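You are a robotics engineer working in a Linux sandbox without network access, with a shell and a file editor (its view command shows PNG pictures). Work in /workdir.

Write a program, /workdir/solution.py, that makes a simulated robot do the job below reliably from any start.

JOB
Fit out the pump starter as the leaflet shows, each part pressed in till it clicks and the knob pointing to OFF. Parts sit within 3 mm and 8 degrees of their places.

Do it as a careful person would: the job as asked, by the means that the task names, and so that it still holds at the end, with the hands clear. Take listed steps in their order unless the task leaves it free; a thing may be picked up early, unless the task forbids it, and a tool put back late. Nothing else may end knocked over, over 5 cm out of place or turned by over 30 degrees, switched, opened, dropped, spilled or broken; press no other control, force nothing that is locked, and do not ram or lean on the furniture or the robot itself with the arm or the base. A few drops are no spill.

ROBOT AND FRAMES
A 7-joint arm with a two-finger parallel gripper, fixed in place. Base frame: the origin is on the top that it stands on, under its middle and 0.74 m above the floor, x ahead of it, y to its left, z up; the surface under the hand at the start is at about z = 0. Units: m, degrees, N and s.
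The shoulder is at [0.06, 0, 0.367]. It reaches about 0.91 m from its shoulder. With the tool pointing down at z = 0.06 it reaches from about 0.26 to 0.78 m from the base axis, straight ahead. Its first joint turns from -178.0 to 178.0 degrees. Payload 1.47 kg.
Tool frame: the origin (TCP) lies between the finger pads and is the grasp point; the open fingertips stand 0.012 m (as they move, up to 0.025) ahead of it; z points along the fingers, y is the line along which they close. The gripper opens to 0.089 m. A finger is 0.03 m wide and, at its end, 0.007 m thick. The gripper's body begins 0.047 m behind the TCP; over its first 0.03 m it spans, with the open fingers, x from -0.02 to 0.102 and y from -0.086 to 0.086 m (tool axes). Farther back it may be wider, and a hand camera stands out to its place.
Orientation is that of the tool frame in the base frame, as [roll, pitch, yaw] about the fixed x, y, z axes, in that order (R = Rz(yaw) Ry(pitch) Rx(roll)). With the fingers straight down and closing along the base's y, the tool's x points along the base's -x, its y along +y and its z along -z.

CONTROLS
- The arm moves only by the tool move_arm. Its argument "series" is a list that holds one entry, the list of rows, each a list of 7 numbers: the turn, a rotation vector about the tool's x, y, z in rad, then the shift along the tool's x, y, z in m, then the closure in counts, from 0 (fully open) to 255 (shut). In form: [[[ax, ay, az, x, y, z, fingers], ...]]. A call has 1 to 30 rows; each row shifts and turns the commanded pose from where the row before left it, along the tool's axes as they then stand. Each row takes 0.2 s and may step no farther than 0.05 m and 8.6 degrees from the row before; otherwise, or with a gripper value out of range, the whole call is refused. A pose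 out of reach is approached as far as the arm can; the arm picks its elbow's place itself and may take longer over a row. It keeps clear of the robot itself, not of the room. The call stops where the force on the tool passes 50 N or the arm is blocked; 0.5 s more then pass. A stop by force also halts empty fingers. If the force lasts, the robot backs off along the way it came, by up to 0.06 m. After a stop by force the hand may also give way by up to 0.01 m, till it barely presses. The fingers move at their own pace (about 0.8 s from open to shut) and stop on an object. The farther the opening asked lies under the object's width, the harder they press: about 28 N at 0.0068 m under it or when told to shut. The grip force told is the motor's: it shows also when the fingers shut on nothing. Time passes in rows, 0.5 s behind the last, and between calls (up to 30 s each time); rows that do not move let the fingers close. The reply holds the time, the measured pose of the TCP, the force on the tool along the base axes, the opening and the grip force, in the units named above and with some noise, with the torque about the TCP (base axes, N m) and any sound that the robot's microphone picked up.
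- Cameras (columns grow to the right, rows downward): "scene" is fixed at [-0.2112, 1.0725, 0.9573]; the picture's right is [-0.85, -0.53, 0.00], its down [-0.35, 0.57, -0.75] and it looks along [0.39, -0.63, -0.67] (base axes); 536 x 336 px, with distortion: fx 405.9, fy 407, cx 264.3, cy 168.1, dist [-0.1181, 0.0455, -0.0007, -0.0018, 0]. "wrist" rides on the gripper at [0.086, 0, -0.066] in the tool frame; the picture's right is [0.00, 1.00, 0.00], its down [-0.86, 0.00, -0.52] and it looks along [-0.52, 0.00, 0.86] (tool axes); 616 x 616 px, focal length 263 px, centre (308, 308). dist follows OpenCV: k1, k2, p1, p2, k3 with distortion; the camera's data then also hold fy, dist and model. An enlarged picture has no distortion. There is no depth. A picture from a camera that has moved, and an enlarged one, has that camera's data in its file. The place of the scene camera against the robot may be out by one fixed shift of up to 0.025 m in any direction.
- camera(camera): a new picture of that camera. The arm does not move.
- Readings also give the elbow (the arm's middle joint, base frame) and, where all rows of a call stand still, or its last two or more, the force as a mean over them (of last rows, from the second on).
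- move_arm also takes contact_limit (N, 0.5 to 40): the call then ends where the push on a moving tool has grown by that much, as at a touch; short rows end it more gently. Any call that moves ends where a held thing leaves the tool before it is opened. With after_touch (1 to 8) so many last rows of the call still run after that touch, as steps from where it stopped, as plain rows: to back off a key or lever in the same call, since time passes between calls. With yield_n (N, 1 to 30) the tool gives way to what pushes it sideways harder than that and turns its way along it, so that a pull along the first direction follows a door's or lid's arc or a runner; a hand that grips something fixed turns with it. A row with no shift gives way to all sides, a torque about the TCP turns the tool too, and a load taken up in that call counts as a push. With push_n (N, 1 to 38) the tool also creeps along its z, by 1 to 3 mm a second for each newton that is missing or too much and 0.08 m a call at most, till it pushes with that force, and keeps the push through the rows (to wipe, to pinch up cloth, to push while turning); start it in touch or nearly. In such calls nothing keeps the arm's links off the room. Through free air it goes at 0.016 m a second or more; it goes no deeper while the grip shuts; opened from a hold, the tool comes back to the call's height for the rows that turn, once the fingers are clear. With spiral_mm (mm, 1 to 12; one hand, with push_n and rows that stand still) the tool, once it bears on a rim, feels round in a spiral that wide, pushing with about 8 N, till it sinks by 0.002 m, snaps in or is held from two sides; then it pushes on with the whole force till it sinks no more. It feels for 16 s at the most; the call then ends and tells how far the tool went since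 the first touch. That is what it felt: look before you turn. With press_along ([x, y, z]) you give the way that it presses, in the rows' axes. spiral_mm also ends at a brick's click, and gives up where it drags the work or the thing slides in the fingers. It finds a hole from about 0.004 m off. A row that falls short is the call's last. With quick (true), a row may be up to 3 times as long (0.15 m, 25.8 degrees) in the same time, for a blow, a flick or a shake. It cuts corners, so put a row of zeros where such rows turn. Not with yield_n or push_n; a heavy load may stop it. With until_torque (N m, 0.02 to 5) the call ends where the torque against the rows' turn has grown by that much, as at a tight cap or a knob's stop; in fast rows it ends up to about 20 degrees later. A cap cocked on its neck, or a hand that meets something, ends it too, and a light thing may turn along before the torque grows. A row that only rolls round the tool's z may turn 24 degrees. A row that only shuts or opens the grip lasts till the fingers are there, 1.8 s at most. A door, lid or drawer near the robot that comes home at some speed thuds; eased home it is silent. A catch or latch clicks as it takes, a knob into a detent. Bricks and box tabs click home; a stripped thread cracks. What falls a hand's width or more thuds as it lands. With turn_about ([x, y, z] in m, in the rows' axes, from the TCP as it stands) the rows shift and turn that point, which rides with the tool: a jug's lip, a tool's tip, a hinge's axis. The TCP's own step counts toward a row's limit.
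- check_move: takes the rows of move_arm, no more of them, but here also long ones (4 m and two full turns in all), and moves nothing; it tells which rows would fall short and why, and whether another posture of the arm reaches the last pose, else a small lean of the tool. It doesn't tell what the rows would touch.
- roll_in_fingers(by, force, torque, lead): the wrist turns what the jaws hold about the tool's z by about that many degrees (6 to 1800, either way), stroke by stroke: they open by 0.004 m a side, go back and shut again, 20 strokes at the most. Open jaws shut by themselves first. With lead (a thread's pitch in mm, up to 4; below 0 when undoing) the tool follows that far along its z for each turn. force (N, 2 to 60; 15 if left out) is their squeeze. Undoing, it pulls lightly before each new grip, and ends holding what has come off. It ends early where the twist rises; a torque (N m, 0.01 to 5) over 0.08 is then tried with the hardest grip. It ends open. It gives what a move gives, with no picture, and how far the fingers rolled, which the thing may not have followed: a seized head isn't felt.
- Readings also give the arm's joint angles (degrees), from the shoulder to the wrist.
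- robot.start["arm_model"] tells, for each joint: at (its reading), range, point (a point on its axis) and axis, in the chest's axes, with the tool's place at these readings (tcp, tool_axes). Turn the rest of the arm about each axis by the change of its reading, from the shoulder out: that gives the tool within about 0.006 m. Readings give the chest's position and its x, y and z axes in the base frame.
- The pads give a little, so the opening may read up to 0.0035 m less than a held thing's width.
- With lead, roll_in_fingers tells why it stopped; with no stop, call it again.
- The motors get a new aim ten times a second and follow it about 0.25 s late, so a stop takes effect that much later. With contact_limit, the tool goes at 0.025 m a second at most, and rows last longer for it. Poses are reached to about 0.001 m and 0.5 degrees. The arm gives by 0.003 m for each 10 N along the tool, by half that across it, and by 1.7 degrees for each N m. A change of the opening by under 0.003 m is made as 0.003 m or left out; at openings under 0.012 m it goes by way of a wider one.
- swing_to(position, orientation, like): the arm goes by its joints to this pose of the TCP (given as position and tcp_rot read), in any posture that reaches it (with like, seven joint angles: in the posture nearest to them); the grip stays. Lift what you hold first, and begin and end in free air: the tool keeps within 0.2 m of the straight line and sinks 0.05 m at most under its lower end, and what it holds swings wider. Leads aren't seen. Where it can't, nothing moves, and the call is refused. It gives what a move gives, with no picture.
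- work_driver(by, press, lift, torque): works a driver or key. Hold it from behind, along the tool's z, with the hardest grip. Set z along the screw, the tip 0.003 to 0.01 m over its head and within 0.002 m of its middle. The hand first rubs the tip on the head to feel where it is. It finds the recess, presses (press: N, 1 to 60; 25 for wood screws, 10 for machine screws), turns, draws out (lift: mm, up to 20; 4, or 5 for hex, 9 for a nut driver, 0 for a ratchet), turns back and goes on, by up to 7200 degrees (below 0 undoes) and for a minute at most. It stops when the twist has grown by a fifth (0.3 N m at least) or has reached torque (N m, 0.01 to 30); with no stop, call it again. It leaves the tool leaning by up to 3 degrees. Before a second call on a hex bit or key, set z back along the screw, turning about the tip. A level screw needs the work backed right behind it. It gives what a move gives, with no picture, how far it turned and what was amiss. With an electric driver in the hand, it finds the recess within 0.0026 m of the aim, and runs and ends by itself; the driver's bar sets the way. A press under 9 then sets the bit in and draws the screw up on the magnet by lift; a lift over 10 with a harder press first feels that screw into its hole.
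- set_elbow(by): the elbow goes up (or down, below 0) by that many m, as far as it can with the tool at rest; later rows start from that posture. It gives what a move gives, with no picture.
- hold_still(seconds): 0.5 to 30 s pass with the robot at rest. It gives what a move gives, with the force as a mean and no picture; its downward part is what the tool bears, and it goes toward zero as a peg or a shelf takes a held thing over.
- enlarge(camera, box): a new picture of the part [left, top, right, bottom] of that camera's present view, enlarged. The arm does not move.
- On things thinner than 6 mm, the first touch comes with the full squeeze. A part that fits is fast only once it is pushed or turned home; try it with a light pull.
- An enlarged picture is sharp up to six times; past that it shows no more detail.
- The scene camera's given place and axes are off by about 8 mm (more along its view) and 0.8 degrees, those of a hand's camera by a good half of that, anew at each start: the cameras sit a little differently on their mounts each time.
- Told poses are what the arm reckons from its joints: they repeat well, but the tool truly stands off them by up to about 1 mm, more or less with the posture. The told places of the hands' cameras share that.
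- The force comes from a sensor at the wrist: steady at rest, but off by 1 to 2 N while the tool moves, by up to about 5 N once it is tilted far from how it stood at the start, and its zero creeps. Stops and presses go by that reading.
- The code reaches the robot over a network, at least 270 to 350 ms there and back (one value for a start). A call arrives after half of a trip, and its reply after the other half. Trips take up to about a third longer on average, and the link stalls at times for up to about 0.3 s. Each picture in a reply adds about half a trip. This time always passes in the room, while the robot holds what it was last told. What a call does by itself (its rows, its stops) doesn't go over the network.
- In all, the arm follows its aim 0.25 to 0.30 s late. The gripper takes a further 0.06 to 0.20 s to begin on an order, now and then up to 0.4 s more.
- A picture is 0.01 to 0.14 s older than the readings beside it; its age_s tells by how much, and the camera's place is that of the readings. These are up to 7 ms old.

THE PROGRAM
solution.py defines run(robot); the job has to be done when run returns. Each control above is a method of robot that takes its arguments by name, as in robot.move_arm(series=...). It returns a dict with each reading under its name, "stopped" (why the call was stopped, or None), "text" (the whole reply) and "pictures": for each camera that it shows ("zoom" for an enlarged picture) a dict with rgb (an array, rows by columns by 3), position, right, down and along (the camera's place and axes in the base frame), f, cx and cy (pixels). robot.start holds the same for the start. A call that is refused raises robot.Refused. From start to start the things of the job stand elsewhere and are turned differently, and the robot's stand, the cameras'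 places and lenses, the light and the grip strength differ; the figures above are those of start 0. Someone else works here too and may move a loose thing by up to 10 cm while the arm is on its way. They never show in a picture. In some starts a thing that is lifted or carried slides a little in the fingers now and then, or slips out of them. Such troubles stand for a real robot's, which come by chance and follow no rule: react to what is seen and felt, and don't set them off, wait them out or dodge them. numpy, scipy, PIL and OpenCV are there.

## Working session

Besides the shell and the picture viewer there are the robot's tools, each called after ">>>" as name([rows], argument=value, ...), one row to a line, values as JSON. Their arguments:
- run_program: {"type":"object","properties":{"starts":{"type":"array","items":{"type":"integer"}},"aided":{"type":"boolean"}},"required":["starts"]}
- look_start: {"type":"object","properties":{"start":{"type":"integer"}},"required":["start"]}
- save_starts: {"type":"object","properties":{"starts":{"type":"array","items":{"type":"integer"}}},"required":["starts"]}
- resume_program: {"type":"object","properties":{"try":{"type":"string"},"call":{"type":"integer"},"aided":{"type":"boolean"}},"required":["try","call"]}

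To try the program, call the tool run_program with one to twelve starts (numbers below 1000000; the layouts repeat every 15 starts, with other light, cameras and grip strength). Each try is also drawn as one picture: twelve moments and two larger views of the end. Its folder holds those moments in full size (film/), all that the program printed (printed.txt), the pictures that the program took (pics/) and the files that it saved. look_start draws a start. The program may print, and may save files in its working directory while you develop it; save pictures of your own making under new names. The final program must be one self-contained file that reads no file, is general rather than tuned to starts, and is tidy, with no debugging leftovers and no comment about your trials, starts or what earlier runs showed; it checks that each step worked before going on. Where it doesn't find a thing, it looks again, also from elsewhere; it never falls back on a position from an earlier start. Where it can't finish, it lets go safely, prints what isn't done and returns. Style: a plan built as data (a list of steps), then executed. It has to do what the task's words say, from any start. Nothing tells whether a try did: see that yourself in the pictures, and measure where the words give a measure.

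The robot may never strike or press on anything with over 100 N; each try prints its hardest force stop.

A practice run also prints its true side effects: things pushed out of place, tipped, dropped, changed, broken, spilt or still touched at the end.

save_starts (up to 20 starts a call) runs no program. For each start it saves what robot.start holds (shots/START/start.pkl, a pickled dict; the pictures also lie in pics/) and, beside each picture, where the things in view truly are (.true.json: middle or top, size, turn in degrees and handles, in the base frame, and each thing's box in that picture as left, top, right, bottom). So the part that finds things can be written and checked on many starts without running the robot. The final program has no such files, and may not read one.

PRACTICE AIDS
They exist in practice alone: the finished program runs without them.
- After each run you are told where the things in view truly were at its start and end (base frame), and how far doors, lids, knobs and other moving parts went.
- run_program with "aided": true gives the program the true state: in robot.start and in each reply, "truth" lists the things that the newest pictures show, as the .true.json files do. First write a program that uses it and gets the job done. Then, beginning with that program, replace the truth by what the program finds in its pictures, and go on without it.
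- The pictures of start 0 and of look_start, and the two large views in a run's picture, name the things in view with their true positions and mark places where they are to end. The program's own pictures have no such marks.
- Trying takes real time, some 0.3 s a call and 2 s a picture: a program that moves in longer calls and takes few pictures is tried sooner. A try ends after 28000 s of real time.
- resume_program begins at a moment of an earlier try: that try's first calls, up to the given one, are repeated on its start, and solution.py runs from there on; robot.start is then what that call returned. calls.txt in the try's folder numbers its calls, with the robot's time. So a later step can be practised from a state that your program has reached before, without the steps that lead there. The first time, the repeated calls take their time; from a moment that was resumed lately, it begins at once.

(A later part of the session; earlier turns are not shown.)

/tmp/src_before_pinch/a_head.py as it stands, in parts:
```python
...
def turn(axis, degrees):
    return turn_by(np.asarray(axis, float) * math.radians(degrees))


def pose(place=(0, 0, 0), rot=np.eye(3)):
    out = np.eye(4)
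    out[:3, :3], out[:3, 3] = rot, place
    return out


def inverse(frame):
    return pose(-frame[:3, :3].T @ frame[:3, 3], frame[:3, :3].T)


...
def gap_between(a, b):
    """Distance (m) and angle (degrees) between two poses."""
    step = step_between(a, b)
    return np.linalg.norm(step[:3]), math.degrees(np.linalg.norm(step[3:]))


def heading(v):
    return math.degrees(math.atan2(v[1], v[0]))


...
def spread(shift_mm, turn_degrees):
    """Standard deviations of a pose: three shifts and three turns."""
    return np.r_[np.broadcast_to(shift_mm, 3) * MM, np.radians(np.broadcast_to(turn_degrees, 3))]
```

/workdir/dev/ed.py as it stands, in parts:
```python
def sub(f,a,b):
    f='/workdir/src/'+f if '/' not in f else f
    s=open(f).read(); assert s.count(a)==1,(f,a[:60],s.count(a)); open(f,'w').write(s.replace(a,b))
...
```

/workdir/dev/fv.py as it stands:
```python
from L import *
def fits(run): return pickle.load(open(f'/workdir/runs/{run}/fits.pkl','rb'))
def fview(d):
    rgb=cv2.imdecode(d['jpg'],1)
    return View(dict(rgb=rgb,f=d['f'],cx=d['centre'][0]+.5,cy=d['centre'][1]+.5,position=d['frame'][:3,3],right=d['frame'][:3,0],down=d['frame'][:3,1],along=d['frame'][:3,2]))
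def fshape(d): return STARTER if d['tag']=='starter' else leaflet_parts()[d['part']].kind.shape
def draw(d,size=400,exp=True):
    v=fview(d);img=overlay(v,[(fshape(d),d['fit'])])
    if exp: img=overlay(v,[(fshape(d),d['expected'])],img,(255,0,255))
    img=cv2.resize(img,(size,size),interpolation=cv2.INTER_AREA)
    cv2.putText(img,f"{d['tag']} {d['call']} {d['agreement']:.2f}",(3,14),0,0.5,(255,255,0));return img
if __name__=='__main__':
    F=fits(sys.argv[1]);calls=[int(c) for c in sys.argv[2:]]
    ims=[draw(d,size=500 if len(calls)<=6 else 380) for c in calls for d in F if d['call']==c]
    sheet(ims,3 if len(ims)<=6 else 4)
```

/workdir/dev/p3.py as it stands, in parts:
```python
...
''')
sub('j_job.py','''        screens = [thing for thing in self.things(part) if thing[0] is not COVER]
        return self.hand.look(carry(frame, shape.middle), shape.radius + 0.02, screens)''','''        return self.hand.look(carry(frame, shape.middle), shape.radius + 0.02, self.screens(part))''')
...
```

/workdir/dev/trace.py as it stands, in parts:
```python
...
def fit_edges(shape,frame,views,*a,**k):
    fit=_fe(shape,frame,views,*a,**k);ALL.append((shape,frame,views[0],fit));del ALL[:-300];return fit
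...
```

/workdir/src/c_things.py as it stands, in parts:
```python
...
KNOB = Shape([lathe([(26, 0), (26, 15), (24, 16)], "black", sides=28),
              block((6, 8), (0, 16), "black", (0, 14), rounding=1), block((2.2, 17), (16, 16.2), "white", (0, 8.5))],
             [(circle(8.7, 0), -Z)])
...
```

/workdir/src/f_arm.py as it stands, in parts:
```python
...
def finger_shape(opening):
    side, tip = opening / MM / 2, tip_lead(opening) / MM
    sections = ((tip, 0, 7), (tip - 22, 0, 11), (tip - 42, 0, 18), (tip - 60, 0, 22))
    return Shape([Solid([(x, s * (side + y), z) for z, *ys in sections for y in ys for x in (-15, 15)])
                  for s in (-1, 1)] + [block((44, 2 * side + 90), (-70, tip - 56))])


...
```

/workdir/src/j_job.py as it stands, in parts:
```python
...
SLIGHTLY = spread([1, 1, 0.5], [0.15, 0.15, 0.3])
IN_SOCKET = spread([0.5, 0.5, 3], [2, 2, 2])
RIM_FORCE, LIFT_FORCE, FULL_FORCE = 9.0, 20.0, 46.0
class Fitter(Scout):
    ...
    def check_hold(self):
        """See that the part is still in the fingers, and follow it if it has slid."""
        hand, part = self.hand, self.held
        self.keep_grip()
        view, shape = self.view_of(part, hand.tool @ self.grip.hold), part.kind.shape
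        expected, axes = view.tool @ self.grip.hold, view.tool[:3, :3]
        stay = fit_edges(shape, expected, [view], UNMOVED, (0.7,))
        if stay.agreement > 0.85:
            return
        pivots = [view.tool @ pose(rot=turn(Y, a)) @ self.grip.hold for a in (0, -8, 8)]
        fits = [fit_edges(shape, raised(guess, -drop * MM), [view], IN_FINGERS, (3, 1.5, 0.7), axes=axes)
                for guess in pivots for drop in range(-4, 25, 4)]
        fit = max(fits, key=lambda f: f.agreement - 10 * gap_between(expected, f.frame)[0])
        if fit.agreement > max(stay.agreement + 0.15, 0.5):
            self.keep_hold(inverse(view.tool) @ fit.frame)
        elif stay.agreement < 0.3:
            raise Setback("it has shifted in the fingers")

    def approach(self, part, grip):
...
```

```bash
cd /workdir; cat src/h_hand.py src/i_scout.py src/k_plan.py
```

```text
# ---------------------------------------------------------------------------------------------
# The robot
# ---------------------------------------------------------------------------------------------

class Hand:
    """The robot's controls in terms of poses, with its latest readings.

    Rows count from the commanded pose, which is kept in aim; tool is the measured one.
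    """
    GIVE = 0.5 * MM  # how far the aim is moved for each newton of sideways force

    def __init__(self, robot):
        self.robot, self.chain = robot, Chain(robot.start)
        self.closure, self.clicks = 0, 0
        self.mount, self.offset = np.zeros(6), np.zeros(3)
        self.note(robot.start)
        self.aim = self.tool
        self.lens = View(robot.start["pictures"]["wrist"])
        self.camera = inverse(self.tool) @ self.lens.told

    def note(self, reply):
        self.tool, self.posture = reply_pose(reply), np.radians(reply["joint angles"])
        self.opening, self.force = reply["gripper_width"], np.array(reply["force"])
        self.stopped = reply["stopped"]
        self.touched = "force" in (self.stopped or "")
        self.clicks += any(line.startswith("heard") and ("snap" in line or "click" in line)
                           for line in reply["text"].lower().splitlines())

    def call(self, control, **arguments):
        self.note(getattr(self.robot, control)(**arguments))

    def run_rows(self, rows, **options):
        """Whether the rows ran to their end."""
        for k in range(0, len(rows), 30):
            self.call("move_arm", series=[[[*map(float, row), self.closure] for row in rows[k:k + 30]]], **options)
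            if self.stopped:
                self.aim = self.tool
                return False
        return True

    def command(self, goal, pace, **options):
        """Take the aim straight to a pose in rows of that length; whether nothing stopped the tool."""
        far, angle = gap_between(self.aim, goal)
        count, step = int(max(far / pace, angle / 5)) + 1, step_between(self.aim, goal)
        poses = [nudged(self.aim, step * k / count) for k in range(count + 1)]
        steps = [inverse(a) @ b for a, b in zip(poses, poses[1:])]
        self.aim = goal
        return self.run_rows([[*turn_of(s[:3, :3]), *s[:3, 3]] for s in steps], **options)

    def glide(self, goal, pace=0.015, **options):
        """A command that ends in free air, where the tool shows what the aim truly is."""
        done = self.command(goal, pace, **options)
        far, angle = gap_between(self.aim, self.tool)
        self.aim = nudged(self.aim, step_between(self.aim, self.tool) * (0.5 if far < 1.5 * MM and angle < 1 else 1))
        return done

    def settle(self, goal, within=0.4 * MM):
        """Go to a nearby pose and take out what is left of the way, as seen from above."""
        for k in range(4):
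            if k:
                self.glide(raised(goal, 2.5 * MM), 0.005)
            self.glide(goal, 0.005)
            if np.linalg.norm((self.tool - goal)[:2, 3]) < within and gap_between(self.tool, goal)[1] < 0.6:
                return

    def push(self, depth, force, drift):
        """Press on by a step, giving way to the sideways share of the force on the tool and undoing a drift."""
        sideways = unit(force[:2]) * np.clip(np.linalg.norm(force[:2]) - 0.6, 0, 6)
        return self.command(shifted(self.aim, [*self.GIVE * sideways - 0.8 * drift, -depth]), 0.005)

    def relax(self):
        """Stop pressing: take the aim back to where the tool is."""
        self.command(self.tool, 0.005)

    def swing(self, posture):
        """Go by the joints to a posture, in legs short enough to keep to the planned path."""
        count = int(np.abs(posture - self.posture).max() / math.radians(50)) + 1
        legs = np.linspace(self.posture, posture, count + 1)[1:]
        for q, tool in zip(legs, self.chain.forward(legs)[0]):
            try:
                self.call("swing_to", position=tool[:3, 3].tolist(), like=np.degrees(q).tolist(),
                          orientation=Rotation.from_matrix(tool[:3, :3]).as_euler("xyz", degrees=True).tolist())
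                self.aim = self.tool
            except self.robot.Refused:
                self.glide(tool, 0.03)
            if self.stopped or gap_between(self.tool, tool)[0] > 0.02:
                raise Setback(f"the arm stopped on its way ({self.stopped})")

    def set_fingers(self, opening):
        self.closure = int(round(np.interp(opening, OPENINGS, CLOSURES)))
        self.run_rows([np.zeros(6)])

    def lens_at(self, tool):
        """A view for working out what the hand camera would see with the tool there."""
        self.lens.told = tool @ self.camera
        self.lens.remount(self.mount)
        return self.lens

    def look(self, point=None, half_width=0.0, screens=()):
        """The hand camera's view, enlarged round a point if one is given."""
        if point is None:
            picture = self.robot.camera(camera="wrist")["pictures"]["wrist"]
        else:
            lens = self.lens_at(self.tool)
            half = int(np.clip(half_width * lens.scale_at(point), 52, lens.size.min() / 2))
            u, v = np.clip(lens.project(point), half, lens.size - half).astype(int).tolist()
            box = [u - half, v - half, u + half, v + half]
            picture = self.robot.enlarge(camera="wrist", box=box)["pictures"]["zoom"]
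        view = View({**picture, "position": picture["position"] - self.offset}, self.mount)
        view.tool = view.told @ inverse(self.camera)
        view.screens = [(finger_shape(self.opening), view.tool), *screens]
        return view

    def reconcile(self, tools, views):
        """Find the fixed shift between the told places of the camera and those of the tool."""
        slopes = np.vstack([np.c_[tool[:3, :3], np.eye(3)] for tool in tools] + [0.2 * np.eye(6)[3:]])
        misses = [(view.told - tool @ self.camera)[:3, 3] for tool, view in zip(tools, views)]
        step = np.linalg.lstsq(slopes, np.r_[np.ravel(misses), 0, 0, 0], rcond=None)[0]
        self.camera, self.offset = shifted(self.camera, step[:3]), self.offset + step[3:]
        for view in views:
            view.told = shifted(view.told, -step[3:])


# ---------------------------------------------------------------------------------------------
# Looking round the bench
# ---------------------------------------------------------------------------------------------

ROUGHLY_LEVEL = spread([15, 15, 8], [1.5, 1.5, 5])
SCREWED_DOWN = spread([15, 15, 0.02], [0.02, 0.02, 3])


def solve_mount(views, frames):
    """The camera's correction and the one pose of a thing that best explain where each view saw it."""
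    marks = rectangle((0.2, 0.14), 0)
    sightings = [inverse(view.frame) @ frame for view, frame in zip(views, frames)]

    def misses(x):
        mount, common = pose(x[:3], turn_by(x[3:6])), carry(nudged(frames[0], x[6:]), marks)
        seen = [carry(view.told @ mount @ s, marks) - common for view, s in zip(views, sightings)]
        return np.r_[np.ravel(seen), 0.05 * x[:3], common[:, 2]] / MM

    x = optimize.least_squares(misses, np.zeros(12), loss="soft_l1", x_scale=0.01).x
    return x[:6], nudged(frames[0], x[6:])


class Scout:
    """Knows where things are, and looks for them."""

    def __init__(self, robot):
        self.hand, self.chart, self.parts = Hand(robot), Chart(), leaflet_parts()
        self.starter = self.leaflet = self.bench = None
        self.load, self.posts, self.last_views = np.zeros((0, 4)), [], []
        self.first_pictures = robot.start["pictures"]

    def things(self, but=None):
        known = [(STAND, np.eye(4))]
        if self.starter is not None:
            known += [(STARTER, self.starter), (NEIGHBOURS, self.starter), *backdrop(self.leaflet)]
        return known + [(p.kind.shape, p.frame) for p in self.parts if p.frame is not None and p is not but]

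    def screens(self, but=None):
        """The known things that cannot be seen through."""
        return [(shape, frame) for shape, frame in self.things(but) if shape is not COVER]

    def navigator(self, but=None):
        return Navigator(self.hand.chain, Room(self.things(but), self.chart))

    def balls(self):
        return np.vstack([hand_balls(self.hand.opening), self.load])

    def go(self, posture, but=None):
        for waypoint in self.navigator(but).route(self.hand.posture, posture, self.balls()):
            self.hand.swing(waypoint)

    def viewpoints(self, target, distance):
        """Postures to look at a place from, the handiest first."""
        found = self.navigator().viewpoints(self.hand.camera, target, distance, self.balls())
        return sorted(found, key=lambda v: v[2] + 0.3 * np.abs(v[1] - self.hand.posture).max())

    def go_and_face(self, target, distance):
        found = self.viewpoints(target, distance)
        if found:
            self.go(found[0][1])
        return bool(found)

    def spot_starter_in(self, view):
        bench = bench_colour(view.rgb, self.bench)
        score, frame = spot_starter(view, bench) if bench is not None else (0, None)
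        if score > 0.68:
            self.starter, self.leaflet = frame, spot_leaflet(view, bench, frame)[1]
        return score > 0.68

    def sweep(self):
        """Views from the fixed camera, and from a hand that is held high and close in and looks outward."""
        yield View(self.first_pictures["scene"])
        yield self.hand.look()
        for swing in sorted(range(-90, 91, 45), key=lambda a: abs(math.radians(a) - self.hand.posture[0])):
            tool = pose(SHOULDER + turn(Z, swing) @ [0.3, 0, -0.03], turn(Z, swing + 20) @ DOWN)
            self.go(self.hand.chain.solve([tool])[0][0])
            yield self.hand.look()
            yield View(self.hand.robot.camera(camera="scene")["pictures"]["scene"])

    def find_starter(self):
        """Spot it from afar, and make sure of it from above."""
        for view in self.sweep():
            if self.spot_starter_in(view) and self.go_and_face(self.starter[:3, 3], 0.38):
                above = self.hand.look()
                behind = inverse(self.starter) @ self.leaflet
                if self.spot_starter_in(above):
                    self.leaflet = self.starter @ behind
                    self.bench = bench_colour(above.rgb)
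                    return
        raise Setback("the starter is not to be seen")

    def fit_starter(self, view):
        rough = spot_starter(view, bench_colour(view.rgb, self.bench))[1]
        fits = [fit_edges(STARTER, shifted(rough, z * Z), [view], ROUGHLY_LEVEL, (7, 4, 2, 1, 0.7))
                for z in (-0.007, 0, 0.007)]
        return max(fits, key=lambda fit: fit.agreement)

    def calibration_postures(self, count):
        """Postures whose views of the starter tell most about the camera's place on the hand."""
        corners = carry(self.starter, rectangle((0.24, 0.15), 0))
        aims = carry(self.starter, [(0, 0, 0), (-0.16, 0, 0), (0.16, 0, 0), (0, -0.14, 0), (0, 0.1, 0)])
        options = []
        for tool, posture, cost in itertools.chain(*[self.viewpoints(aim, 0.26) for aim in aims]):
            lens = self.hand.lens_at(tool)
            pixels = lens.project(corners)
            if cost < 1.2 and lens.holds(pixels, 5).all() and pixels[:, 1].max() < 0.63 * lens.size[1]:
                slopes = np.zeros((6, 9))
                slopes[:3, :3] = slopes[3:, 3:6] = lens.frame[:3, :3]
                slopes[:3, 3:6] = np.cross(lens.frame[:3, :3].T, self.starter[:3, 3] - lens.eye).T
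                slopes[[0, 1, 5], [6, 7, 8]] = 1
                slopes /= spread(0.4, [0.5, 0.5, 0.1])[:, None]
                options.append((posture, cost, slopes.T @ slopes))
        known, chosen = np.diag(1 / np.r_[spread(6, 0.6), 0.02, 0.02, 0.1] ** 2), []
        while options and len(chosen) < count:
            best = options.pop(int(np.argmax([np.linalg.slogdet(known + gain)[1] - 0.5 * cost - 0.1 * abs(q[6])
                                              for q, cost, gain in options])))
            known = known + best[2]
            chosen.append(best[0])
        return sorted(chosen, key=lambda q: q[6] * -np.sign(self.hand.posture[6]))

    def calibrate(self):
        """Find where the camera truly sits on the hand, and the starter, from views all round it."""
        tools, views, frames = [], [], []
        for posture in self.calibration_postures(8):
            self.go(posture)
            self.hand.call("hold_still", seconds=0.5)
            view = self.hand.look(self.starter[:3, 3], 0.17)
            fit = self.fit_starter(view)
            if fit.agreement > 0.5:
                tools.append(self.hand.tool)
                views.append(view)
                frames.append(fit.frame)
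        if len(views) < 4:
            raise Setback("the starter does not show clearly enough")
        self.hand.reconcile(tools, views)
        mount, starter = solve_mount(views, frames)
        for view in views:
            view.remount(mount)
        level = pose([*starter[:2, 3], 0], turn(Z, heading(starter[:3, 0])))
        fit = fit_edges(STARTER, starter, views, SCREWED_DOWN, (2, 1.2, 0.7), level, mount=mount)
        if fit.agreement < 0.5:
            raise Setback("the views of the starter do not agree")
        self.leaflet = fit.frame @ inverse(self.starter) @ self.leaflet
        self.starter, self.hand.mount = fit.frame, fit.mount

    def find_leaflet(self):
        for _ in range(3):
            self.go_and_face(self.leaflet[:3, 3] - 0.05 * self.leaflet[:3, 1], 0.38)
            view, before = self.hand.look(), self.leaflet
            score, self.leaflet = spot_leaflet(view, bench_colour(view.rgb, self.bench), self.starter)
            if score > 0.85 and gap_between(before, self.leaflet)[0] < 0.05:
                return

    def in_workplace(self, points):
        local = (points[..., :2] - self.starter[:2, 3]) @ self.starter[:2, :2]
        return ((local > WORKPLACE[0]) & (local < WORKPLACE[1])).all(-1)

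    def chart_view(self):
        view = self.hand.look()
        self.bench = bench_colour(view.rgb, self.bench)
        self.chart.update(view, self.bench, self.things())
        self.chart.bare &= self.in_workplace(self.chart.grid.xy)
        return view

    def examine(self, part, place):
        """Look closely at a place; the part's pose if it rests there."""
        kind = part.kind
        view = self.hand.look(place, kind.shape.radius + 0.035, self.screens(part))
        fit, share = find_part(kind, view, place, self.bench)
        if fit and fit.agreement > 0.55 and fit.seen > 0.7 and share > kind.least_share:
            return afloat(kind.shape, fit.frame)

    def examine_cover(self, rough, view=None):
        view = view or self.hand.look(carry(rough, COVER.middle), 0.17)
        fits = [fit_edges(COVER, rough @ pose(rot=half), [view], spread([15, 15, 0.7], [0.3, 0.3, 6]), (8, 4, 2, 1))
                for half in HALF_TURNS]
        fit = max(fits, key=lambda f: f.agreement)
        if fit.agreement > 0.55 and fit.seen > 0.6:
            return fit.frame

    def scan(self):
        """Look closely at whatever in the present view could be a part that is missing."""
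        view, grid = self.chart_view(), Grid(1.5 * MM)
        missing = sorted((p for p in self.parts if p.frame is None), key=lambda p: p.kind is not COVER_KIND)
        maps = None
        for part in missing:
            if part.kind is COVER_KIND:
                score, rough = spot_cover(view, self.bench, self.things())
                part.frame = self.examine_cover(rough) if score > 0.55 else None
            else:
                maps = maps or paint_maps(grid.rectify(view, 0.015, self.things()), self.bench)
                known = [(carry(p.frame, p.kind.shape.middle), p.kind.shape.radius) for p in self.parts
                         if p.frame is not None and p.kind is not COVER_KIND]
                places = [place for place in patches_of(part.kind, maps, grid)
                          if all(np.linalg.norm((place - at)[:2]) > 0.8 * radius for at, radius in known)
                          and np.linalg.norm(place[:2] - view.eye[:2]) < 1.1 * view.eye[2] and self.in_workplace(place)]
                part.frame = next((f for f in (self.examine(part, p) for p in places[:4]) if f is not None), None)
                part.hints += [p for p in places[:4] if all(np.linalg.norm(p - hint) > 0.03 for hint in part.hints)]
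            if part.frame is not None:
                self.chart.explain(part.kind.shape, part.frame)

    def scan_at(self, station):
        if self.go_and_face(station, 0.36):
            self.scan()

    def stations(self, near):
        """Places from which the whole bench is seen, beginning with the given one."""
        lattice = [(x, y, 0) for x in np.arange(-0.5, 0.51, 0.25) for y in (-0.3, -0.1, 0.1)]
        stations = [s for s in carry(self.starter, lattice) if 0.2 < np.linalg.norm((s - SHOULDER)[:2]) < 0.9]
        return [near, *sorted(stations, key=lambda s: np.linalg.norm(s - near))]

    def posts_round(self, middle, marks, distance=0.28):
        """Three postures that show all the marks: from above, and from two sides far apart."""
        options = []
        for tool, posture, cost in self.viewpoints(middle, distance):
            lens = self.hand.lens_at(tool)
            pixels, sight = lens.project(marks), unit(lens.eye - middle)
            if lens.holds(pixels, 5).all() and sight[2] > 0.7:
                options.append((posture, cost + 4 * ramp(pixels[:, 1].max() / lens.size[1], 0.6, 1), sight))
        chosen = sorted(options, key=lambda o: o[1] + angle_between(o[2], Z) / 10)[:1]
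        while 0 < len(chosen) < 3:
            chosen.append(min(options, key=lambda o: o[1] - min(angle_between(o[2], c[2]) for c in chosen) / 10))
        return [posture for posture, _, _ in chosen]

    def views_from(self, posts, middle, half_width):
        views = []
        self.hand.set_fingers(OPENINGS[-1])
        for posture in posts:
            self.go(posture)
            self.hand.call("hold_still", seconds=0.5)
            views.append(self.hand.look(middle, half_width, self.screens()))
        return views

    def views_of_starter(self):
        middle, corners = self.starter[:3, 3] + 0.03 * Z, carry(self.starter, rectangle((0.26, 0.17), 0.03))
        self.posts = self.posts or self.posts_round(middle, corners)
        return self.views_from(self.posts, middle, 0.17)

    def accept_tumbled(self, part, views, earlier, middle):
        fit, share = find_tumbled(part.kind, views, earlier, middle, self.bench)
        if fit.agreement > 0.55 and share > 2.3 * part.kind.least_share:
            part.frame = afloat(part.kind.shape, fit.frame)
            self.chart.explain(part.kind.shape, part.frame)
        return part.frame is not None

    def look_on_starter(self, part):
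        """A part that has fallen on the starter shows as a change against the last views of it."""
        views = self.views_of_starter()
        for middle in spot_changes(views, self.last_views, self.starter, self.bench):
            if self.accept_tumbled(part, views, self.last_views, middle):
                return

    def follow_hints(self, part, reach):
        """A part that leans on something is made out from several sides."""
        for away, place in sorted((np.linalg.norm(hint - part.lost_at), tuple(hint)) for hint in part.hints):
            place = np.array(place)
            posts = self.posts_round(place, place[None]) if away < reach else []
            if posts and self.accept_tumbled(part, self.views_from(posts, place, 0.08), (), place):
                return

    def look_for_cover(self, cover, place):
        """A cover that has come down aslant is made out from several sides, too."""
        middle = place + 0.05 * Z
        views = self.views_from(self.posts_round(middle, middle[None], 0.38), middle, 0.25)
        fit = find_tilted_cover(views, middle, self.bench) if views else None
        if fit and fit.agreement > 0.55:
            cover.frame = afloat(COVER, fit.frame)
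            self.chart.explain(COVER, cover.frame)

    def look_round(self, part):
        """Chart the bench round a part anew, from several sides."""
        middle = carry(part.frame, part.kind.shape.middle) * [1, 1, 0]
        for x, y in rectangle((0.16, 0.16), 0)[:, :2]:
            self.scan_at(middle + [x, y, 0])

    def survey(self):
        for station in self.stations(self.starter[:3, 3]):
            if any(part.frame is None for part in self.parts):
                self.scan_at(station)
        self.last_views = self.views_of_starter()

    def lose(self, part):
        part.lost_at, part.frame = carry(part.frame, part.kind.shape.middle) * [1, 1, 0], None
        part.in_socket = part.clicked = part.firm = False
        part.hints = []

    def locate(self, part):
        """Take a fresh look at a loose part and at the bench round it, and search for it if need be."""
        if part.frame is not None:
            middle = carry(part.frame, part.kind.shape.middle)
            if not self.go_and_face(middle, 0.36):
                return
            self.chart_view()
            seen = self.examine_cover(part.frame) if part.kind is COVER_KIND else self.examine(part, middle)
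            if seen is None:
                self.lose(part)
            else:
                part.frame = seen
        part.lost_at = self.starter[:3, 3] if part.lost_at is None else part.lost_at
        stations = self.stations(part.lost_at)
        near, *others = [partial(self.scan_at, station) for station in stations]
        if part.kind is COVER_KIND:
            closer, *last = [partial(self.look_for_cover, part, station) for station in stations]
            looks = [near, closer, *others, *last]
        else:
            looks = [near, partial(self.look_on_starter, part), partial(self.follow_hints, part, 0.15), *others,
                     partial(self.follow_hints, part, np.inf)]
        for look in looks:
            if part.frame is None:
                look()
        if part.frame is None:
            raise Setback("it is not to be found")


# ---------------------------------------------------------------------------------------------
# The plan
# ---------------------------------------------------------------------------------------------

@dataclass
class Step:
    """A piece of the job. Its action checks its own outcome and raises a Setback if that is amiss."""
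    name: str
    action: partial
    tries: int = 3


def make_plan(fitter):
    *inside, cover, knob = fitter.parts
    return [Step("find the starter", fitter.find_starter),
            Step("calibrate the hand camera", fitter.calibrate),
            Step("find the leaflet and the wall", fitter.find_leaflet),
            Step("survey the bench", fitter.survey),
            *[Step(f"fit the {part.name}", partial(fitter.fit, part), 12) for part in inside],
            Step("lay the knob ready", partial(fitter.lay_ready, knob, cover), 4),
            Step("fit the cover", partial(fitter.fit, cover), 12),
            Step("fit the knob, pointing to OFF", partial(fitter.fit, knob), 12),
            Step("take the hand clear", fitter.withdraw)]


def attempt(name, action):
    """Whether the action went through."""
    try:
        action()
    except Exception as trouble:
        print(f"{name}: {trouble}")
        return False
    return True


def execute(plan, fitter):
    """Carry out the steps in their order, and give back those that are left undone."""
    for k, step in enumerate(plan):
        for _ in range(step.tries):
            if attempt(step.name, step.action):
                break
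            if not any(attempt("free the hand", fitter.recover) for _ in range(3)):
                return plan[k:]
        else:
            return plan[k:]
    return []


def run(robot):
    fitter = Fitter(robot)
    undone = execute(make_plan(fitter), fitter)
    if undone:
        attempt("stand down", fitter.stand_down)
        print("Not done: " + "; ".join(step.name for step in undone) + ".")
    else:
        print("Every part is pressed home and the knob points to OFF.")
```

```bash
cd /workdir/dev; cat > /tmp/spin.py <<'EOF'
from fv import *
import glob,os
ROLLED=spread(1,[0.5,0.5,6])
for p in sorted(glob.glob('/workdir/runs/03[2-9]_*/fits.pkl')):
    run=p.split('/')[-2]
    F=[d for d in fits(run) if d['part']==10 and d['tag'] in('hold',)]
    out=[]
    for d in F[:6]:
        v=fview(d);v.screens=[(finger_shape(d['opening']),d['tool'])]
        held=d['fit']
        fs=[fit_edges(KNOB,held@pose(rot=turn(Z,a)),[v],ROLLED,(1.5,0.7),axes=held[:3,:3]) for a in (0,-7,7,-14,14,-21,21,-28,28)]
        f=max(fs,key=lambda f:f.agreement)
        s=inverse(held)@f.frame
        out.append('#%d %.2f>%.2f %.1f(%.1fmm)'%(d['call'],d['agreement'],f.agreement,heading(s[:3,0]),np.linalg.norm(s[:3,3])*1e3))
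    print(run,*out)
EOF
OMP_NUM_THREADS=1 PYTHONPATH=.:$PYTHONPATH python3 /tmp/spin.py
```

```text
032_start62 #155 0.95>0.99 0.0(1.3mm) #158 0.97>0.97 -0.0(1.2mm) #238 0.97>0.96 0.1(0.1mm) #241 0.96>0.96 0.1(0.0mm) #323 0.97>0.96 0.5(0.3mm) #326 0.97>0.96 0.5(0.2mm)
032_start72 #93 1.00>1.00 0.5(0.2mm) #174 0.99>0.99 -0.0(0.7mm) #177 0.99>0.99 -0.1(0.6mm) #258 1.00>0.98 0.1(0.1mm) #261 1.00>0.98 0.1(0.1mm) #269 0.98>0.98 0.1(0.1mm)
032_start73 #144 0.98>0.98 -0.4(0.4mm) #162 0.99>1.00 -0.1(0.3mm) #165 0.99>0.99 -0.1(0.3mm) #177 0.98>0.98 -0.1(0.2mm) #205 0.98>0.98 0.1(0.1mm) #208 0.97>0.98 0.1(0.1mm)
032_start76 #137 1.00>1.00 0.2(0.2mm) #174 0.98>0.98 0.0(0.5mm) #177 0.97>0.97 0.0(0.4mm) #261 1.00>1.00 0.3(0.1mm) #264 1.00>1.00 0.3(0.1mm) #273 0.98>0.98 0.3(0.0mm)
033_start90 #850 1.00>1.00 0.0(0.1mm) #945 0.98>0.98 1.0(0.2mm) #948 0.98>0.98 0.4(0.1mm) #956 0.97>0.96 0.5(0.2mm)
033_start91 #818 1.00>1.00 0.4(0.4mm) #838 0.96>0.95 0.1(0.8mm) #841 0.96>0.95 0.1(0.8mm)
033_start92 #897 0.97>0.98 0.0(0.9mm) #900 1.00>0.98 0.0(0.9mm)
033_start93
033_start94 #871 0.99>0.99 -0.1(0.3mm) #874 0.99>0.99 -0.0(0.3mm) #882 0.99>0.99 0.0(0.3mm)
033_start95 #797 0.99>0.99 0.2(0.3mm) #800 0.99>0.99 0.2(0.2mm)
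033_start96 #1038 0.99>0.98 0.1(0.2mm) #1041 0.99>0.98 0.1(0.2mm) #1055 1.00>0.98 0.3(0.2mm) #1116 0.98>0.98 -0.3(0.6mm) #1119 0.98>0.98 -0.3(0.6mm) #1131 0.98>0.98 -0.3(0.7mm)
033_start97 #895 1.00>1.00 -0.0(0.5mm) #898 1.00>1.00 -0.0(0.4mm)
039_start1023 #971 0.71>0.95 5.9(0.1mm) #974 0.72>0.97 5.9(0.1mm)
039_start1113 #898 1.00>1.00 0.1(0.8mm) #901 1.00>0.99 0.1(0.8mm)
039_start1206 #877 0.98>0.98 -0.2(0.1mm) #880 0.98>1.00 -0.2(0.3mm)
039_start1212 #744 1.00>1.00 -0.1(0.2mm) #820 1.00>1.00 -0.1(0.5mm) #823 1.00>1.00 -0.1(0.4mm)
039_start1221 #861 1.00>0.99 0.0(0.6mm) #864 1.00>1.00 0.0(0.6mm)
039_start1234 #857 1.00>0.99 -0.1(0.5mm) #860 1.00>0.99 -0.0(0.5mm)
039_start1253 #840 0.94>0.95 0.3(0.1mm) #859 0.96>0.96 -0.0(0.1mm) #862 0.95>0.96 0.0(0.2mm)
039_start93 #897 0.56>1.00 -7.1(0.3mm) #900 0.60>0.99 -7.1(0.3mm) #940 1.00>1.00 0.1(0.3mm) #943 1.00>1.00 0.1(0.3mm)
```

```bash
cd /workdir/dev; cat > /tmp/x.py <<'EOF'
from ed import *
sub('j_job.py','''IN_SOCKET = spread(''','''ROLLED = spread(1, [0.5, 0.5, 6])  # along the part's own axes
IN_SOCKET = spread(''')
sub('j_job.py','''        fit = max(fits, key=lambda f: f.agreement - 10 * gap_between(expected, f.frame)[0])
''','''        fit = max(fits, key=lambda f: f.agreement - 10 * gap_between(expected, f.frame)[0])
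        if part.kind.spins:
            rolls = [frame @ pose(rot=turn(Z, a)) for frame in (expected, fit.frame) for a in range(-28, 29, 7)]
            fits = [fit_edges(shape, guess, [view], ROLLED, (1.5, 0.7), axes=guess[:3, :3]) for guess in rolls]
            fit = max(fits, key=lambda f: f.agreement)
''')
sub('j_job.py','follow it if it has slid."""','follow it if it has slid or rolled."""')
EOF
PYTHONPATH=.:$PYTHONPATH python3 /tmp/x.py; sed -n 1,75p ../runs/039_start93/trace.txt >/dev/null; grep -n "== knob" -A30 ../runs/039_start93/trace.txt | tail -32 | cut -c1-200; cat ../src/b_shapes.py ../src/c_things.py
```

```text
147-  first #838 a0.97 s0.72 a0 0.97 w16.1 [-1.13 -0.14 0.21 0.09 -0.28 0.01]
148-  hold #843 a0.97 s0.72 a0 0.97 w16.1 same
149-  hold #846 a0.95 s0.72 a0 0.95 w16.1 same
150-  starter #847 a0.58 s0.47 [-0.19 -0.12 -0.23 0.02 0.04 0.13]
151-  press #848 from [0.25 -0.24 9.28 -0.23 0.05 0.21]
152-     7.3:0 4.9:0 1.9:-0 0.7:3 0.7:7 0.6:13 0.6:17(4) 0.5:22(5) 0.3:25 -0.0:28 -0.9:32(4)* -> CLICK [-0.45 -0.04 -0.92 -0.94 -0.93 0.15] F [ 0.8 -1.3  2.2]
153-  inspect #863 a0.93 s0.82 [0.21 -0.14 -0.38 -0.07 0.10 0.15]
154:== knob call 877
155- move #880 SEAT -0>-0 w26 skew0 c0.8 from [ 0.58 -0.31] to [ 0.43 -0.38]
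156-  confirm #885 a1.00 s1.00 [0.20 -0.14 -0.72 -0.01 0.01 0.07]
157-  first #889 a1.00 s0.75 a0 1.00 w25.9 [0.31 0.00 0.35 0.10 0.10 -0.05]
158-  hold #897 a0.56 s0.77 a0 0.37 w25.5 [-0.41 0.20 -0.24 0.42 -0.93 0.37]
159-  hold #900 a0.60 s0.75 a0 0.60 w25.5 same
160-  starter #901 a0.64 s0.35 [0.07 -0.16 0.04 0.00 0.00 0.02]
161-  press #902 from [-0.24 0.13 10.67 0.13 -0.25 -0.29]
162-     8.4:-0 5.1:-0 3.0:-0 2.0:0 1.0:-0 0.8:-0 0.4:2 0.3:4 0.3:6 0.3:6 0.2:7 0.2:9 0.2:10 0.1:12 0.1:13 0.1:16 0.1:14 -0.0:16 -0.0:18 -0.1:19 -0.2:21 -0.3:22 -0.6:22 -> none [-0.74 -0.37 -0.03 -0.9
163-  inspect #927 a0.95 s0.72 [0.17 -0.35 0.58 -0.84 -0.58 -8.10]
164-  inspect #930 a0.99 s1.00 [-0.16 0.05 0.55 0.33 -0.17 -8.82]
165- move #930 SEAT 0>-0 w26 skew0 c0.0 from [ 0.43 -0.38] to [ 0.43 -0.38]
166-  confirm #933 a1.00 s1.00 [0.29 -0.15 0.09 -0.12 -0.02 0.05]
167-  first #937 a0.98 s0.76 a0 0.98 w25.9 [-0.35 -0.04 -0.68 0.09 -0.03 0.80]
168-  hold #940 a1.00 s0.76 a0 1.00 w25.9 same
169-  hold #943 a1.00 s0.76 a0 1.00 w25.9 same
170-  starter #944 a0.63 s0.37 [0.13 0.34 0.00 0.00 0.01 0.00]
171-  press #951 from [0.33 0.39 10.99 0.03 0.07 -0.15]
172-     8.5:2 8.4:6 5.6:1 2.6:0 1.4:-0 1.5:0 0.7:1 0.6:3 0.6:4 0.5:6 0.3:8 0.3:10 0.3:9 0.3:11 0.2:12 0.2:14 0.2:16 0.2:16 0.1:18 0.1:19 0.1:18 -0.0:20 -0.0:22 -0.4:23 -0.6:23 -> none [-0.77 -0.51 -0
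173-  inspect #978 a0.94 s0.76 [-0.05 0.00 0.74 -0.60 -0.29 -0.06]
174-  inspect #981 a0.99 s1.00 [-0.02 -0.21 0.44 0.38 -0.32 -0.07]
175-  press #991 from [-0.09 0.48 12.81 -0.07 -0.22 -0.04]
176-     9.8:0 7.1:-0 4.7:-0 2.4:-0 1.4:0 0.3:0 0.2:2 0.2:4 0.1:7 0.1:7 0.1:8 0.1:10 0.1:11 0.0:12 0.0:14 0.0:16 0.0:17 0.0:17 0.0:19 -0.1:20 -0.1:21 -0.1:23 -0.2:24 -0.8:23* -> CLICK [-0.69 0.18 -0.5
177-  inspect #1019 a1.00 s1.00 [-0.15 -0.47 -0.73 -0.22 -0.15 0.10]
178-END undone [] calls 1037 t 1560.2
# ---------------------------------------------------------------------------------------------
# Shapes (given in mm, kept in m)
# ---------------------------------------------------------------------------------------------

class Solid:
    """A convex piece of a thing."""

    def __init__(self, points_mm, paint=None, outlined=True, turned=False):
        hull = ConvexHull(np.asarray(points_mm, float) * MM)
        self.paint, self.outlined, self.turned = paint, outlined, turned
        self.corners = hull.points[hull.vertices]
        _, first = np.unique(hull.equations.round(6), axis=0, return_index=True)
        self.planes = hull.equations[first]
        face, side = np.nonzero(hull.neighbors > np.arange(len(hull.neighbors))[:, None])
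        normals = np.stack([hull.equations[face, :3], hull.equations[hull.neighbors[face, side], :3]], 1)
        ends = np.stack([hull.simplices[face, (side + 1) % 3], hull.simplices[face, (side + 2) % 3]], 1)
        bent = (normals[:, 0] * normals[:, 1]).sum(1) < 0.9999
        self.edges, self.edge_normals = hull.points[ends[bent]], normals[bent]

    def outline(self, eye):
        facing = (self.edge_normals * (eye - self.edges[:, :1])).sum(2) > 0
        return self.edges[facing[:, 0] != facing[:, 1]]

    def hides(self, points, eye, grow=-0.15 * MM):
        """Which points have this solid between themselves and the eye."""
        near = points @ self.planes[:, :3].T + self.planes[:, 3] - grow
        far = eye @ self.planes[:, :3].T + self.planes[:, 3] - grow
        cut = near / np.where(np.abs(near - far) < 1e-12, 1e-12, near - far)
        enter = np.where(near > 0, np.where(far < 0, cut, 2), 0).max(1)
        leave = np.where((far > 0) & (near <= 0), cut, 1).min(1)
        return enter < leave


def block(size, z, paint=None, at=(0, 0), rounding=0, outlined=True):
    """A box of that size in x and y between the two heights z, with rounded edges if asked."""
    half = np.array([size[0], size[1], z[1] - z[0]]) / 2 - rounding
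    bulge = [rounding * unit(np.array(v)) for v in itertools.product((0, 1.0), repeat=3) if any(v)]
    middle = np.array([*at, (z[0] + z[1]) / 2])
    points = [middle + (half + b) * s for s in itertools.product((-1, 1), repeat=3) for b in bulge]
    return Solid(np.unique(points, axis=0), paint, outlined)


def circle(diameter, z, at=(0, 0), sides=32):
    a = np.linspace(0, 2 * np.pi, sides, endpoint=False)
    return np.c_[at[0] + diameter / 2 * np.cos(a), at[1] + diameter / 2 * np.sin(a), np.full(sides, z)]


def rectangle(size, z, at=(0, 0)):
    return np.array([[at[0] + sx * size[0] / 2, at[1] + sy * size[1] / 2, z]
                     for sx, sy in ((-1, -1), (1, -1), (1, 1), (-1, 1))])


def lathe(profile, paint=None, at=(0, 0), sides=32):
    """A turned piece from its (diameter, height) pairs."""
    return Solid(np.vstack([circle(d, z, at, sides) for d, z in profile]), paint, turned=True)


class Shape:
    """Solids, and lines on them where the colour changes: (closed polygon, the way it faces)."""

    def __init__(self, solids, lines=()):
        self.solids = solids
        self.lines = [(np.stack([p, np.roll(p, -1, 0)], 1) * MM, facing) for p, facing in lines]
        self.corners = np.vstack([s.corners for s in solids])
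        self.low, self.high = self.corners.min(0), self.corners.max(0)
        self.middle = (self.low + self.high) / 2
        self.radius = np.linalg.norm(self.corners - self.middle, axis=1).max()
        self.round = all(s.turned for s in solids)  # a spin about its z does not show

    def lowest(self, frame):
        return carry(frame, self.corners)[:, 2].min()

    def contour(self, eye, spacing):
        """Points on the edges that the eye sees, and the edges' directions there."""
        edges = [s.outline(eye) for s in self.solids if s.outlined]
        edges += [e for e, facing in self.lines if facing is None or unit(eye - e[0, 0]) @ facing > 0.2]
        edges = np.concatenate(edges)
        along = edges[:, 1] - edges[:, 0]
        length = np.linalg.norm(along, axis=1)
        run = np.cumsum(length)
        marks = np.arange(spacing / 2, run[-1], spacing)
        k = np.searchsorted(run, marks)
        points = edges[k, 1] - along[k] * ((run[k] - marks) / length[k])[:, None]
        seen = ~self.hides(points, eye)
        return points[seen], (along[k] / length[k, None])[seen]

    def hides(self, points, eye, grow=-0.15 * MM):
        return np.any([s.hides(points, eye, grow) for s in self.solids], axis=0)


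# ---------------------------------------------------------------------------------------------
# The starter and its parts. In the starter's frame x runs towards the switch, y towards the
# row of capacitors. A part's origin lies under its middle when it stands as it is fitted.
# ---------------------------------------------------------------------------------------------

CUPS = {"black": ((-84, 36), 43, 30), "silver": ((-28, 36), 35, 28)}  # place, diameter, height
RELAY_AT, TRIP_AT, SHAFT_AT = (25, 36), (81, 36), (91, -32)
RELAY_PINS = [(x, y) for x in (-9, 9) for y in (-6, 6)]
TRIP_PINS = [(-10, -7), (10, -7), (0, 8)]
LINKS_AT = {"red": (-17, -31), "yellow": (17, -31), "blue": (51, -31)}
FUSES_AT = [(-94, -31), (-58, -31)]
OFF_LABEL, ON_LABEL = ((22, 11), (91, 2)), ((18, 11), (59, -32))  # size, place on the cover


def starter_shape():
    solids = [block((240, 150), (0, 8)), block((25.5, 25.5), (8, 29.7), at=SHAFT_AT, rounding=1.5),
              lathe([(15.7, 30), (15.7, 35.7)], at=SHAFT_AT),
              lathe([(6, 35), (6, 79), (4, 80)], at=SHAFT_AT, sides=16)]
    solids += [block((3, 142), (8, 20), at=(x, 0), outlined=False) for x in (-114.5, 114.5)]
    solids += [block((232, 3), (8, 20), at=(0, y), outlined=False) for y in (-69.5, 69.5)]
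    solids += [lathe([(d - 0.2, 8.5), (d - 0.2, top)], at=at) for at, d, top in CUPS.values()]
    solids += [block(size, z, at=(x, 0), outlined=False)
               for x in (-132, 132) for size, z in (((22, 23), (0, 4)), ((9, 9), (4, 7)))]
    lines = []
    for at, pins, hole in ((RELAY_AT, RELAY_PINS, 5.5), (TRIP_AT, TRIP_PINS, 5.2)):
        solids.append(block((36, 30), (8, 22), at=at, outlined=False))
        lines += [(rectangle((36, 30), 22, at), Z)] + [(circle(hole, 22, np.add(at, p)), Z) for p in pins]
    for at in LINKS_AT.values():
        solids.append(block((18.8, 31.8), (9, 22), at=at))
        lines.append((rectangle((11.5, 24.5), 22, at), Z))
    for x, y in FUSES_AT:
        solids.append(block((22, 60), (8, 12.4), at=(x, y)))
        solids += [block((1.5, 8.6), (13, 26), at=(x + a, y + b)) for a in (-8.45, 8.45) for b in (-20, 20)]
        solids += [block((14, 3), (12, 21), at=(x, y + b), outlined=False) for b in (-28, 28)]
    return Shape(solids, lines)


def pins_at(places):
    return [lathe([(3, 0), (5, 1), (5, 10)], "gold", at, sides=10) for at in places]


def can_shape(diameter, height, paint):
    return Shape([lathe([(diameter - 3, 0), (diameter, 1.5), (diameter, height - 1.5), (diameter - 3, height)],
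                        paint)])


def link_shape(paint):
    foot = np.vstack([rectangle((8.9, 21.9), 0), rectangle((11.1, 24.1), 1.1), rectangle((11.1, 24.1), 10)])
    return Shape([block((14.2, 30), (10, 28), paint, rounding=1.5), Solid(foot, "black")])


def fuse_shape():
    caps = [lathe([(14, 15.9 * s), (14, 25 * s), (13, 25.5 * s)], "white", sides=24) for s in (-1, 1)]
    cuts = ((-15.9, -2.7, "white"), (-2.7, 2.7, "green"), (2.7, 15.9, "white"))
    return Shape(caps + [lathe([(13.55, a), (13.55, b)], paint, sides=24) for a, b, paint in cuts])


STARTER = starter_shape()
RELAY = Shape([block((29, 22), (15, 44), "orange", rounding=1.2), block((29.6, 23), (10, 15), "black", rounding=0.4),
               *pins_at(RELAY_PINS)])
TRIP = Shape([block((32, 26), (10, 37), "green", rounding=1.3), lathe([(9, 37), (9, 42)], "red", (0, 5), sides=20),
              *pins_at(TRIP_PINS)])
KNOB = Shape([lathe([(26, 0), (26, 15), (24, 16)], "black", sides=28),
              block((6, 8), (0, 16), "black", (0, 14), rounding=1), block((2.2, 17), (16, 16.2), "white", (0, 8.5))],
             [(circle(8.7, 0), -Z)])
COVER = Shape([block((240, 150), (0, 63)), block((69, 15), (62, 80), rounding=1.5)],
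              [(rectangle((228, 138), 63), Z), (circle(24, 63.2, SHAFT_AT), Z), (circle(10, 63.2, SHAFT_AT), Z)]
              + [(rectangle(size, 63.1, at), Z) for size, at in (OFF_LABEL, ON_LABEL)])
LEAFLET, LEAFLET_SLOPE = Shape([block((424, 330), (-10, 0), at=(0, 163))]), turn(X, 54)
WALL, WALL_BEHIND_LEAFLET = Shape([block((3000, 400), (0, 2000), at=(0, 200))]), 0.19
STAND = Shape([block((280, 380), (65, 100), at=(0, 60)), lathe([(150, 100), (150, 440)], at=(60, 0)),
               lathe([(150, 0), (150, 65)], at=(0, 0)), lathe([(80, 100), (80, 1400)], at=(-110, 210))])
WORKPLACE = np.array([(-0.6, -0.42), (0.66, 0.45)])  # corners of the stretch of bench round the starter
NEIGHBOURS = Shape([block((800, 800), (0, 280), at=(x, 150)) for x in (-1200, 1060)])  # what may stand beyond it

UPRIGHT, UPSIDE_DOWN, ON_BACK, ON_FRONT = np.eye(3), turn(X, 180), turn(X, 90), turn(X, -90)
ON_LEFT, ON_RIGHT, ON_BUTTON = turn(Y, -90), turn(Y, 90), turn(X, 158)
HALF_TURNS = [np.eye(3), turn(Z, 180)]
ANY_TURN = [turn(Z, a) for a in range(0, 360, 15)]


@dataclass(eq=False)
class Pinch:
    """A pair of faces for the jaws; face holds points on the plane midway between them."""
    closing: np.ndarray
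    width: float
    face: np.ndarray
    cost: float  # how ill it suits putting the part in; if endless, it only serves to raise it from its side


@dataclass(eq=False)
class Kind:
    shape: Shape
    paint: str  # the colour it is spotted by
    patch: tuple  # least and most area of that colour, mm^2
    rests: list  # the ways it can lie on the bench
    pinches: list
    alike: list  # the turns that leave it looking the same
    travel: float  # from first meeting its socket to home, mm
    tips: float  # how far above its origin the fingertips stay when it goes in, mm
    up: np.ndarray = field(default_factory=lambda: Z)  # its axis that points up when it is fitted
    headroom: float = 25  # how far above its socket it is brought along, mm
    cradle: float = 0.0  # how far above its socket's mouth it still lies safely, mm
    straddle: float = 0.0  # the opening at which the fingertips press on it
    lettered: bool = False  # only the marks on it tell its top from its foot
    floors: tuple = ()  # (direction, height) of its own faces that the fingertips must stay above
    spins: bool = False  # its socket does not set the way it points
    least_share: float = 0.15  # how well its colours have to agree with a picture

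    def nearest_up(self, direction):
        """The axis, or the upward direction of a way of lying on its side, that is nearest to this one."""
        sides = [rest[2] for rest in self.rests if abs(rest[2, 2]) < 0.1]
        return max([*np.eye(3), *-np.eye(3), *sides], key=lambda up: up @ direction)

    def level_closings(self, up, tipping=False):
        return [(pinch, sign * pinch.closing) for pinch in self.pinches for sign in (1, -1)
                if abs(pinch.closing @ up) < 0.05 and (tipping and abs(up[2]) < 0.1 or pinch.cost < np.inf)]


def flat_pinch(axis, size, z, cost=0.0, at=(0, 0)):
    """The pinch along one axis of a block."""
    extent = np.array([*size, z[1] - z[0]]) * MM
    marks = [[0] if k == axis else np.linspace(-0.45, 0.45, 9) * extent[k] for k in range(3)]
    face = np.array(list(itertools.product(*marks))) + np.array([*at, np.mean(z)]) * MM
    return Pinch(np.eye(3)[axis], extent[axis], face, cost)


def round_pinch(diameter, z, angle, cost=0.0):
    """The pinch across a cylinder, at that angle from its x."""
    pinch, rot = flat_pinch(0, (diameter, 2), z, cost), turn(Z, angle)
    return replace(pinch, closing=rot @ X, face=pinch.face @ rot.T)


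def cylinder_pinches(diameter, z, side_cost=0.0):
    return [*(round_pinch(diameter, z, a, side_cost) for a in (0, 90)), flat_pinch(2, [0.7 * diameter] * 2, z)]


def block_pinches(size, z, costs):
    return [flat_pinch(axis, size, z, cost) for axis, cost in enumerate(costs)]


def can_kind(diameter, height, paint, patch, travel):
    return Kind(can_shape(diameter, height, paint), paint, patch, [ON_BACK, UPRIGHT],
                cylinder_pinches(diameter, (0, height)), ANY_TURN, travel, travel + 7, lettered=True)


def link_kind(paint):
    return Kind(link_shape(paint), paint, (200, 1300), [ON_RIGHT, UPRIGHT, UPSIDE_DOWN, ON_BACK],
                [*block_pinches((14, 30), (10, 28), (0, 1)), flat_pinch(2, (11, 22), (0, 28))], HALF_TURNS, 10, 14)


BLACK_CAN = can_kind(36, 56, "black", (850, 4600), 18)
SILVER_CAN = can_kind(28, 50, "white", (520, 3200), 16)
RELAY_KIND = Kind(RELAY, "orange", (350, 2400), [ON_BACK, UPRIGHT, UPSIDE_DOWN, ON_LEFT],
                  [*block_pinches((29, 22), (15, 44), (1, 0)), flat_pinch(2, (21, 15), (0, 44))], HALF_TURNS, 10, 19)
TRIP_KIND = Kind(TRIP, "green", (500, 2600), [ON_BACK, ON_FRONT, UPRIGHT, ON_BUTTON, ON_LEFT, ON_RIGHT],
                 block_pinches((32, 26), (10, 37), (1, 0)), [np.eye(3)], 10, 16, straddle=16 * MM)
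FUSE_KIND = Kind(fuse_shape(), "green", (20, 260), [ON_BACK], cylinder_pinches(14, (-25.5, 25.5), side_cost=3),
                 [np.eye(3), turn(Y, 180)], 8.5, -4.2, up=Y, cradle=2.5, least_share=0)
KNOB_KIND = Kind(KNOB, "black", (380, 1400),
                 [UPRIGHT, UPSIDE_DOWN, *(ON_BACK @ turn(Z, a) for a in (0, -35, 35, -53, 53, -90, 90, -127, 127))],
                 [*(round_pinch(26, (0, 16), a, abs(a) / 100) for a in (0, -18, 18, -35, 35)),
                  *(round_pinch(26, (0, 16), a, np.inf) for a in (-53, 53)),
                  flat_pinch(1, (2, 31), (0, 16), 3, (0, 2.5)), flat_pinch(2, (18, 18), (0, 16))], [np.eye(3)], 8, 3.5,
                 spins=True)
COVER_KIND = Kind(COVER, "grey", (0, 0), [UPRIGHT], [flat_pinch(1, (30, 15), (63, 80))], [np.eye(3)], 7, 66,
                  headroom=93, floors=((Z, 66 * MM),))


@dataclass(eq=False)
class Part:
    name: str
    kind: Kind
    seat: np.ndarray  # its pose in the starter's frame when it is home
    frame: np.ndarray = None  # its pose when last seen
    lost_at: np.ndarray = None  # where it was when it went missing
    in_socket: bool = False
    clicked: bool = False
    firm: bool = False  # it has borne the full force at the height of its seat
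    fitted: bool = False
    hints: list = field(default_factory=list)  # places where its colour has shown since it went missing
    failed_grips: list = field(default_factory=list)  # tool poses


def seat_at(at, z, rot=np.eye(3)):
    return pose(np.array([*at, z]) * MM, rot)


def leaflet_parts():
    """The parts in the leaflet's order. At its seat the knob points along y, to the OFF label."""
    return [Part("start capacitor", BLACK_CAN, seat_at(CUPS["black"][0], 12)),
            Part("run capacitor", SILVER_CAN, seat_at(CUPS["silver"][0], 12)),
            Part("relay", RELAY_KIND, seat_at(RELAY_AT, 12)),
            Part("overload trip", TRIP_KIND, seat_at(TRIP_AT, 12)),
            Part("first fuse", FUSE_KIND, seat_at(FUSES_AT[0], 23, ON_BACK)),
            Part("second fuse", FUSE_KIND, seat_at(FUSES_AT[1], 23, ON_BACK)),
            *[Part(f"{paint} link plug", link_kind(paint), seat_at(LINKS_AT[paint], 12))
              for paint in ("blue", "yellow", "red")],
            Part("cover", COVER_KIND, seat_at((0, 0), 14)),
            Part("knob", KNOB_KIND, seat_at(SHAFT_AT, 77))]
```

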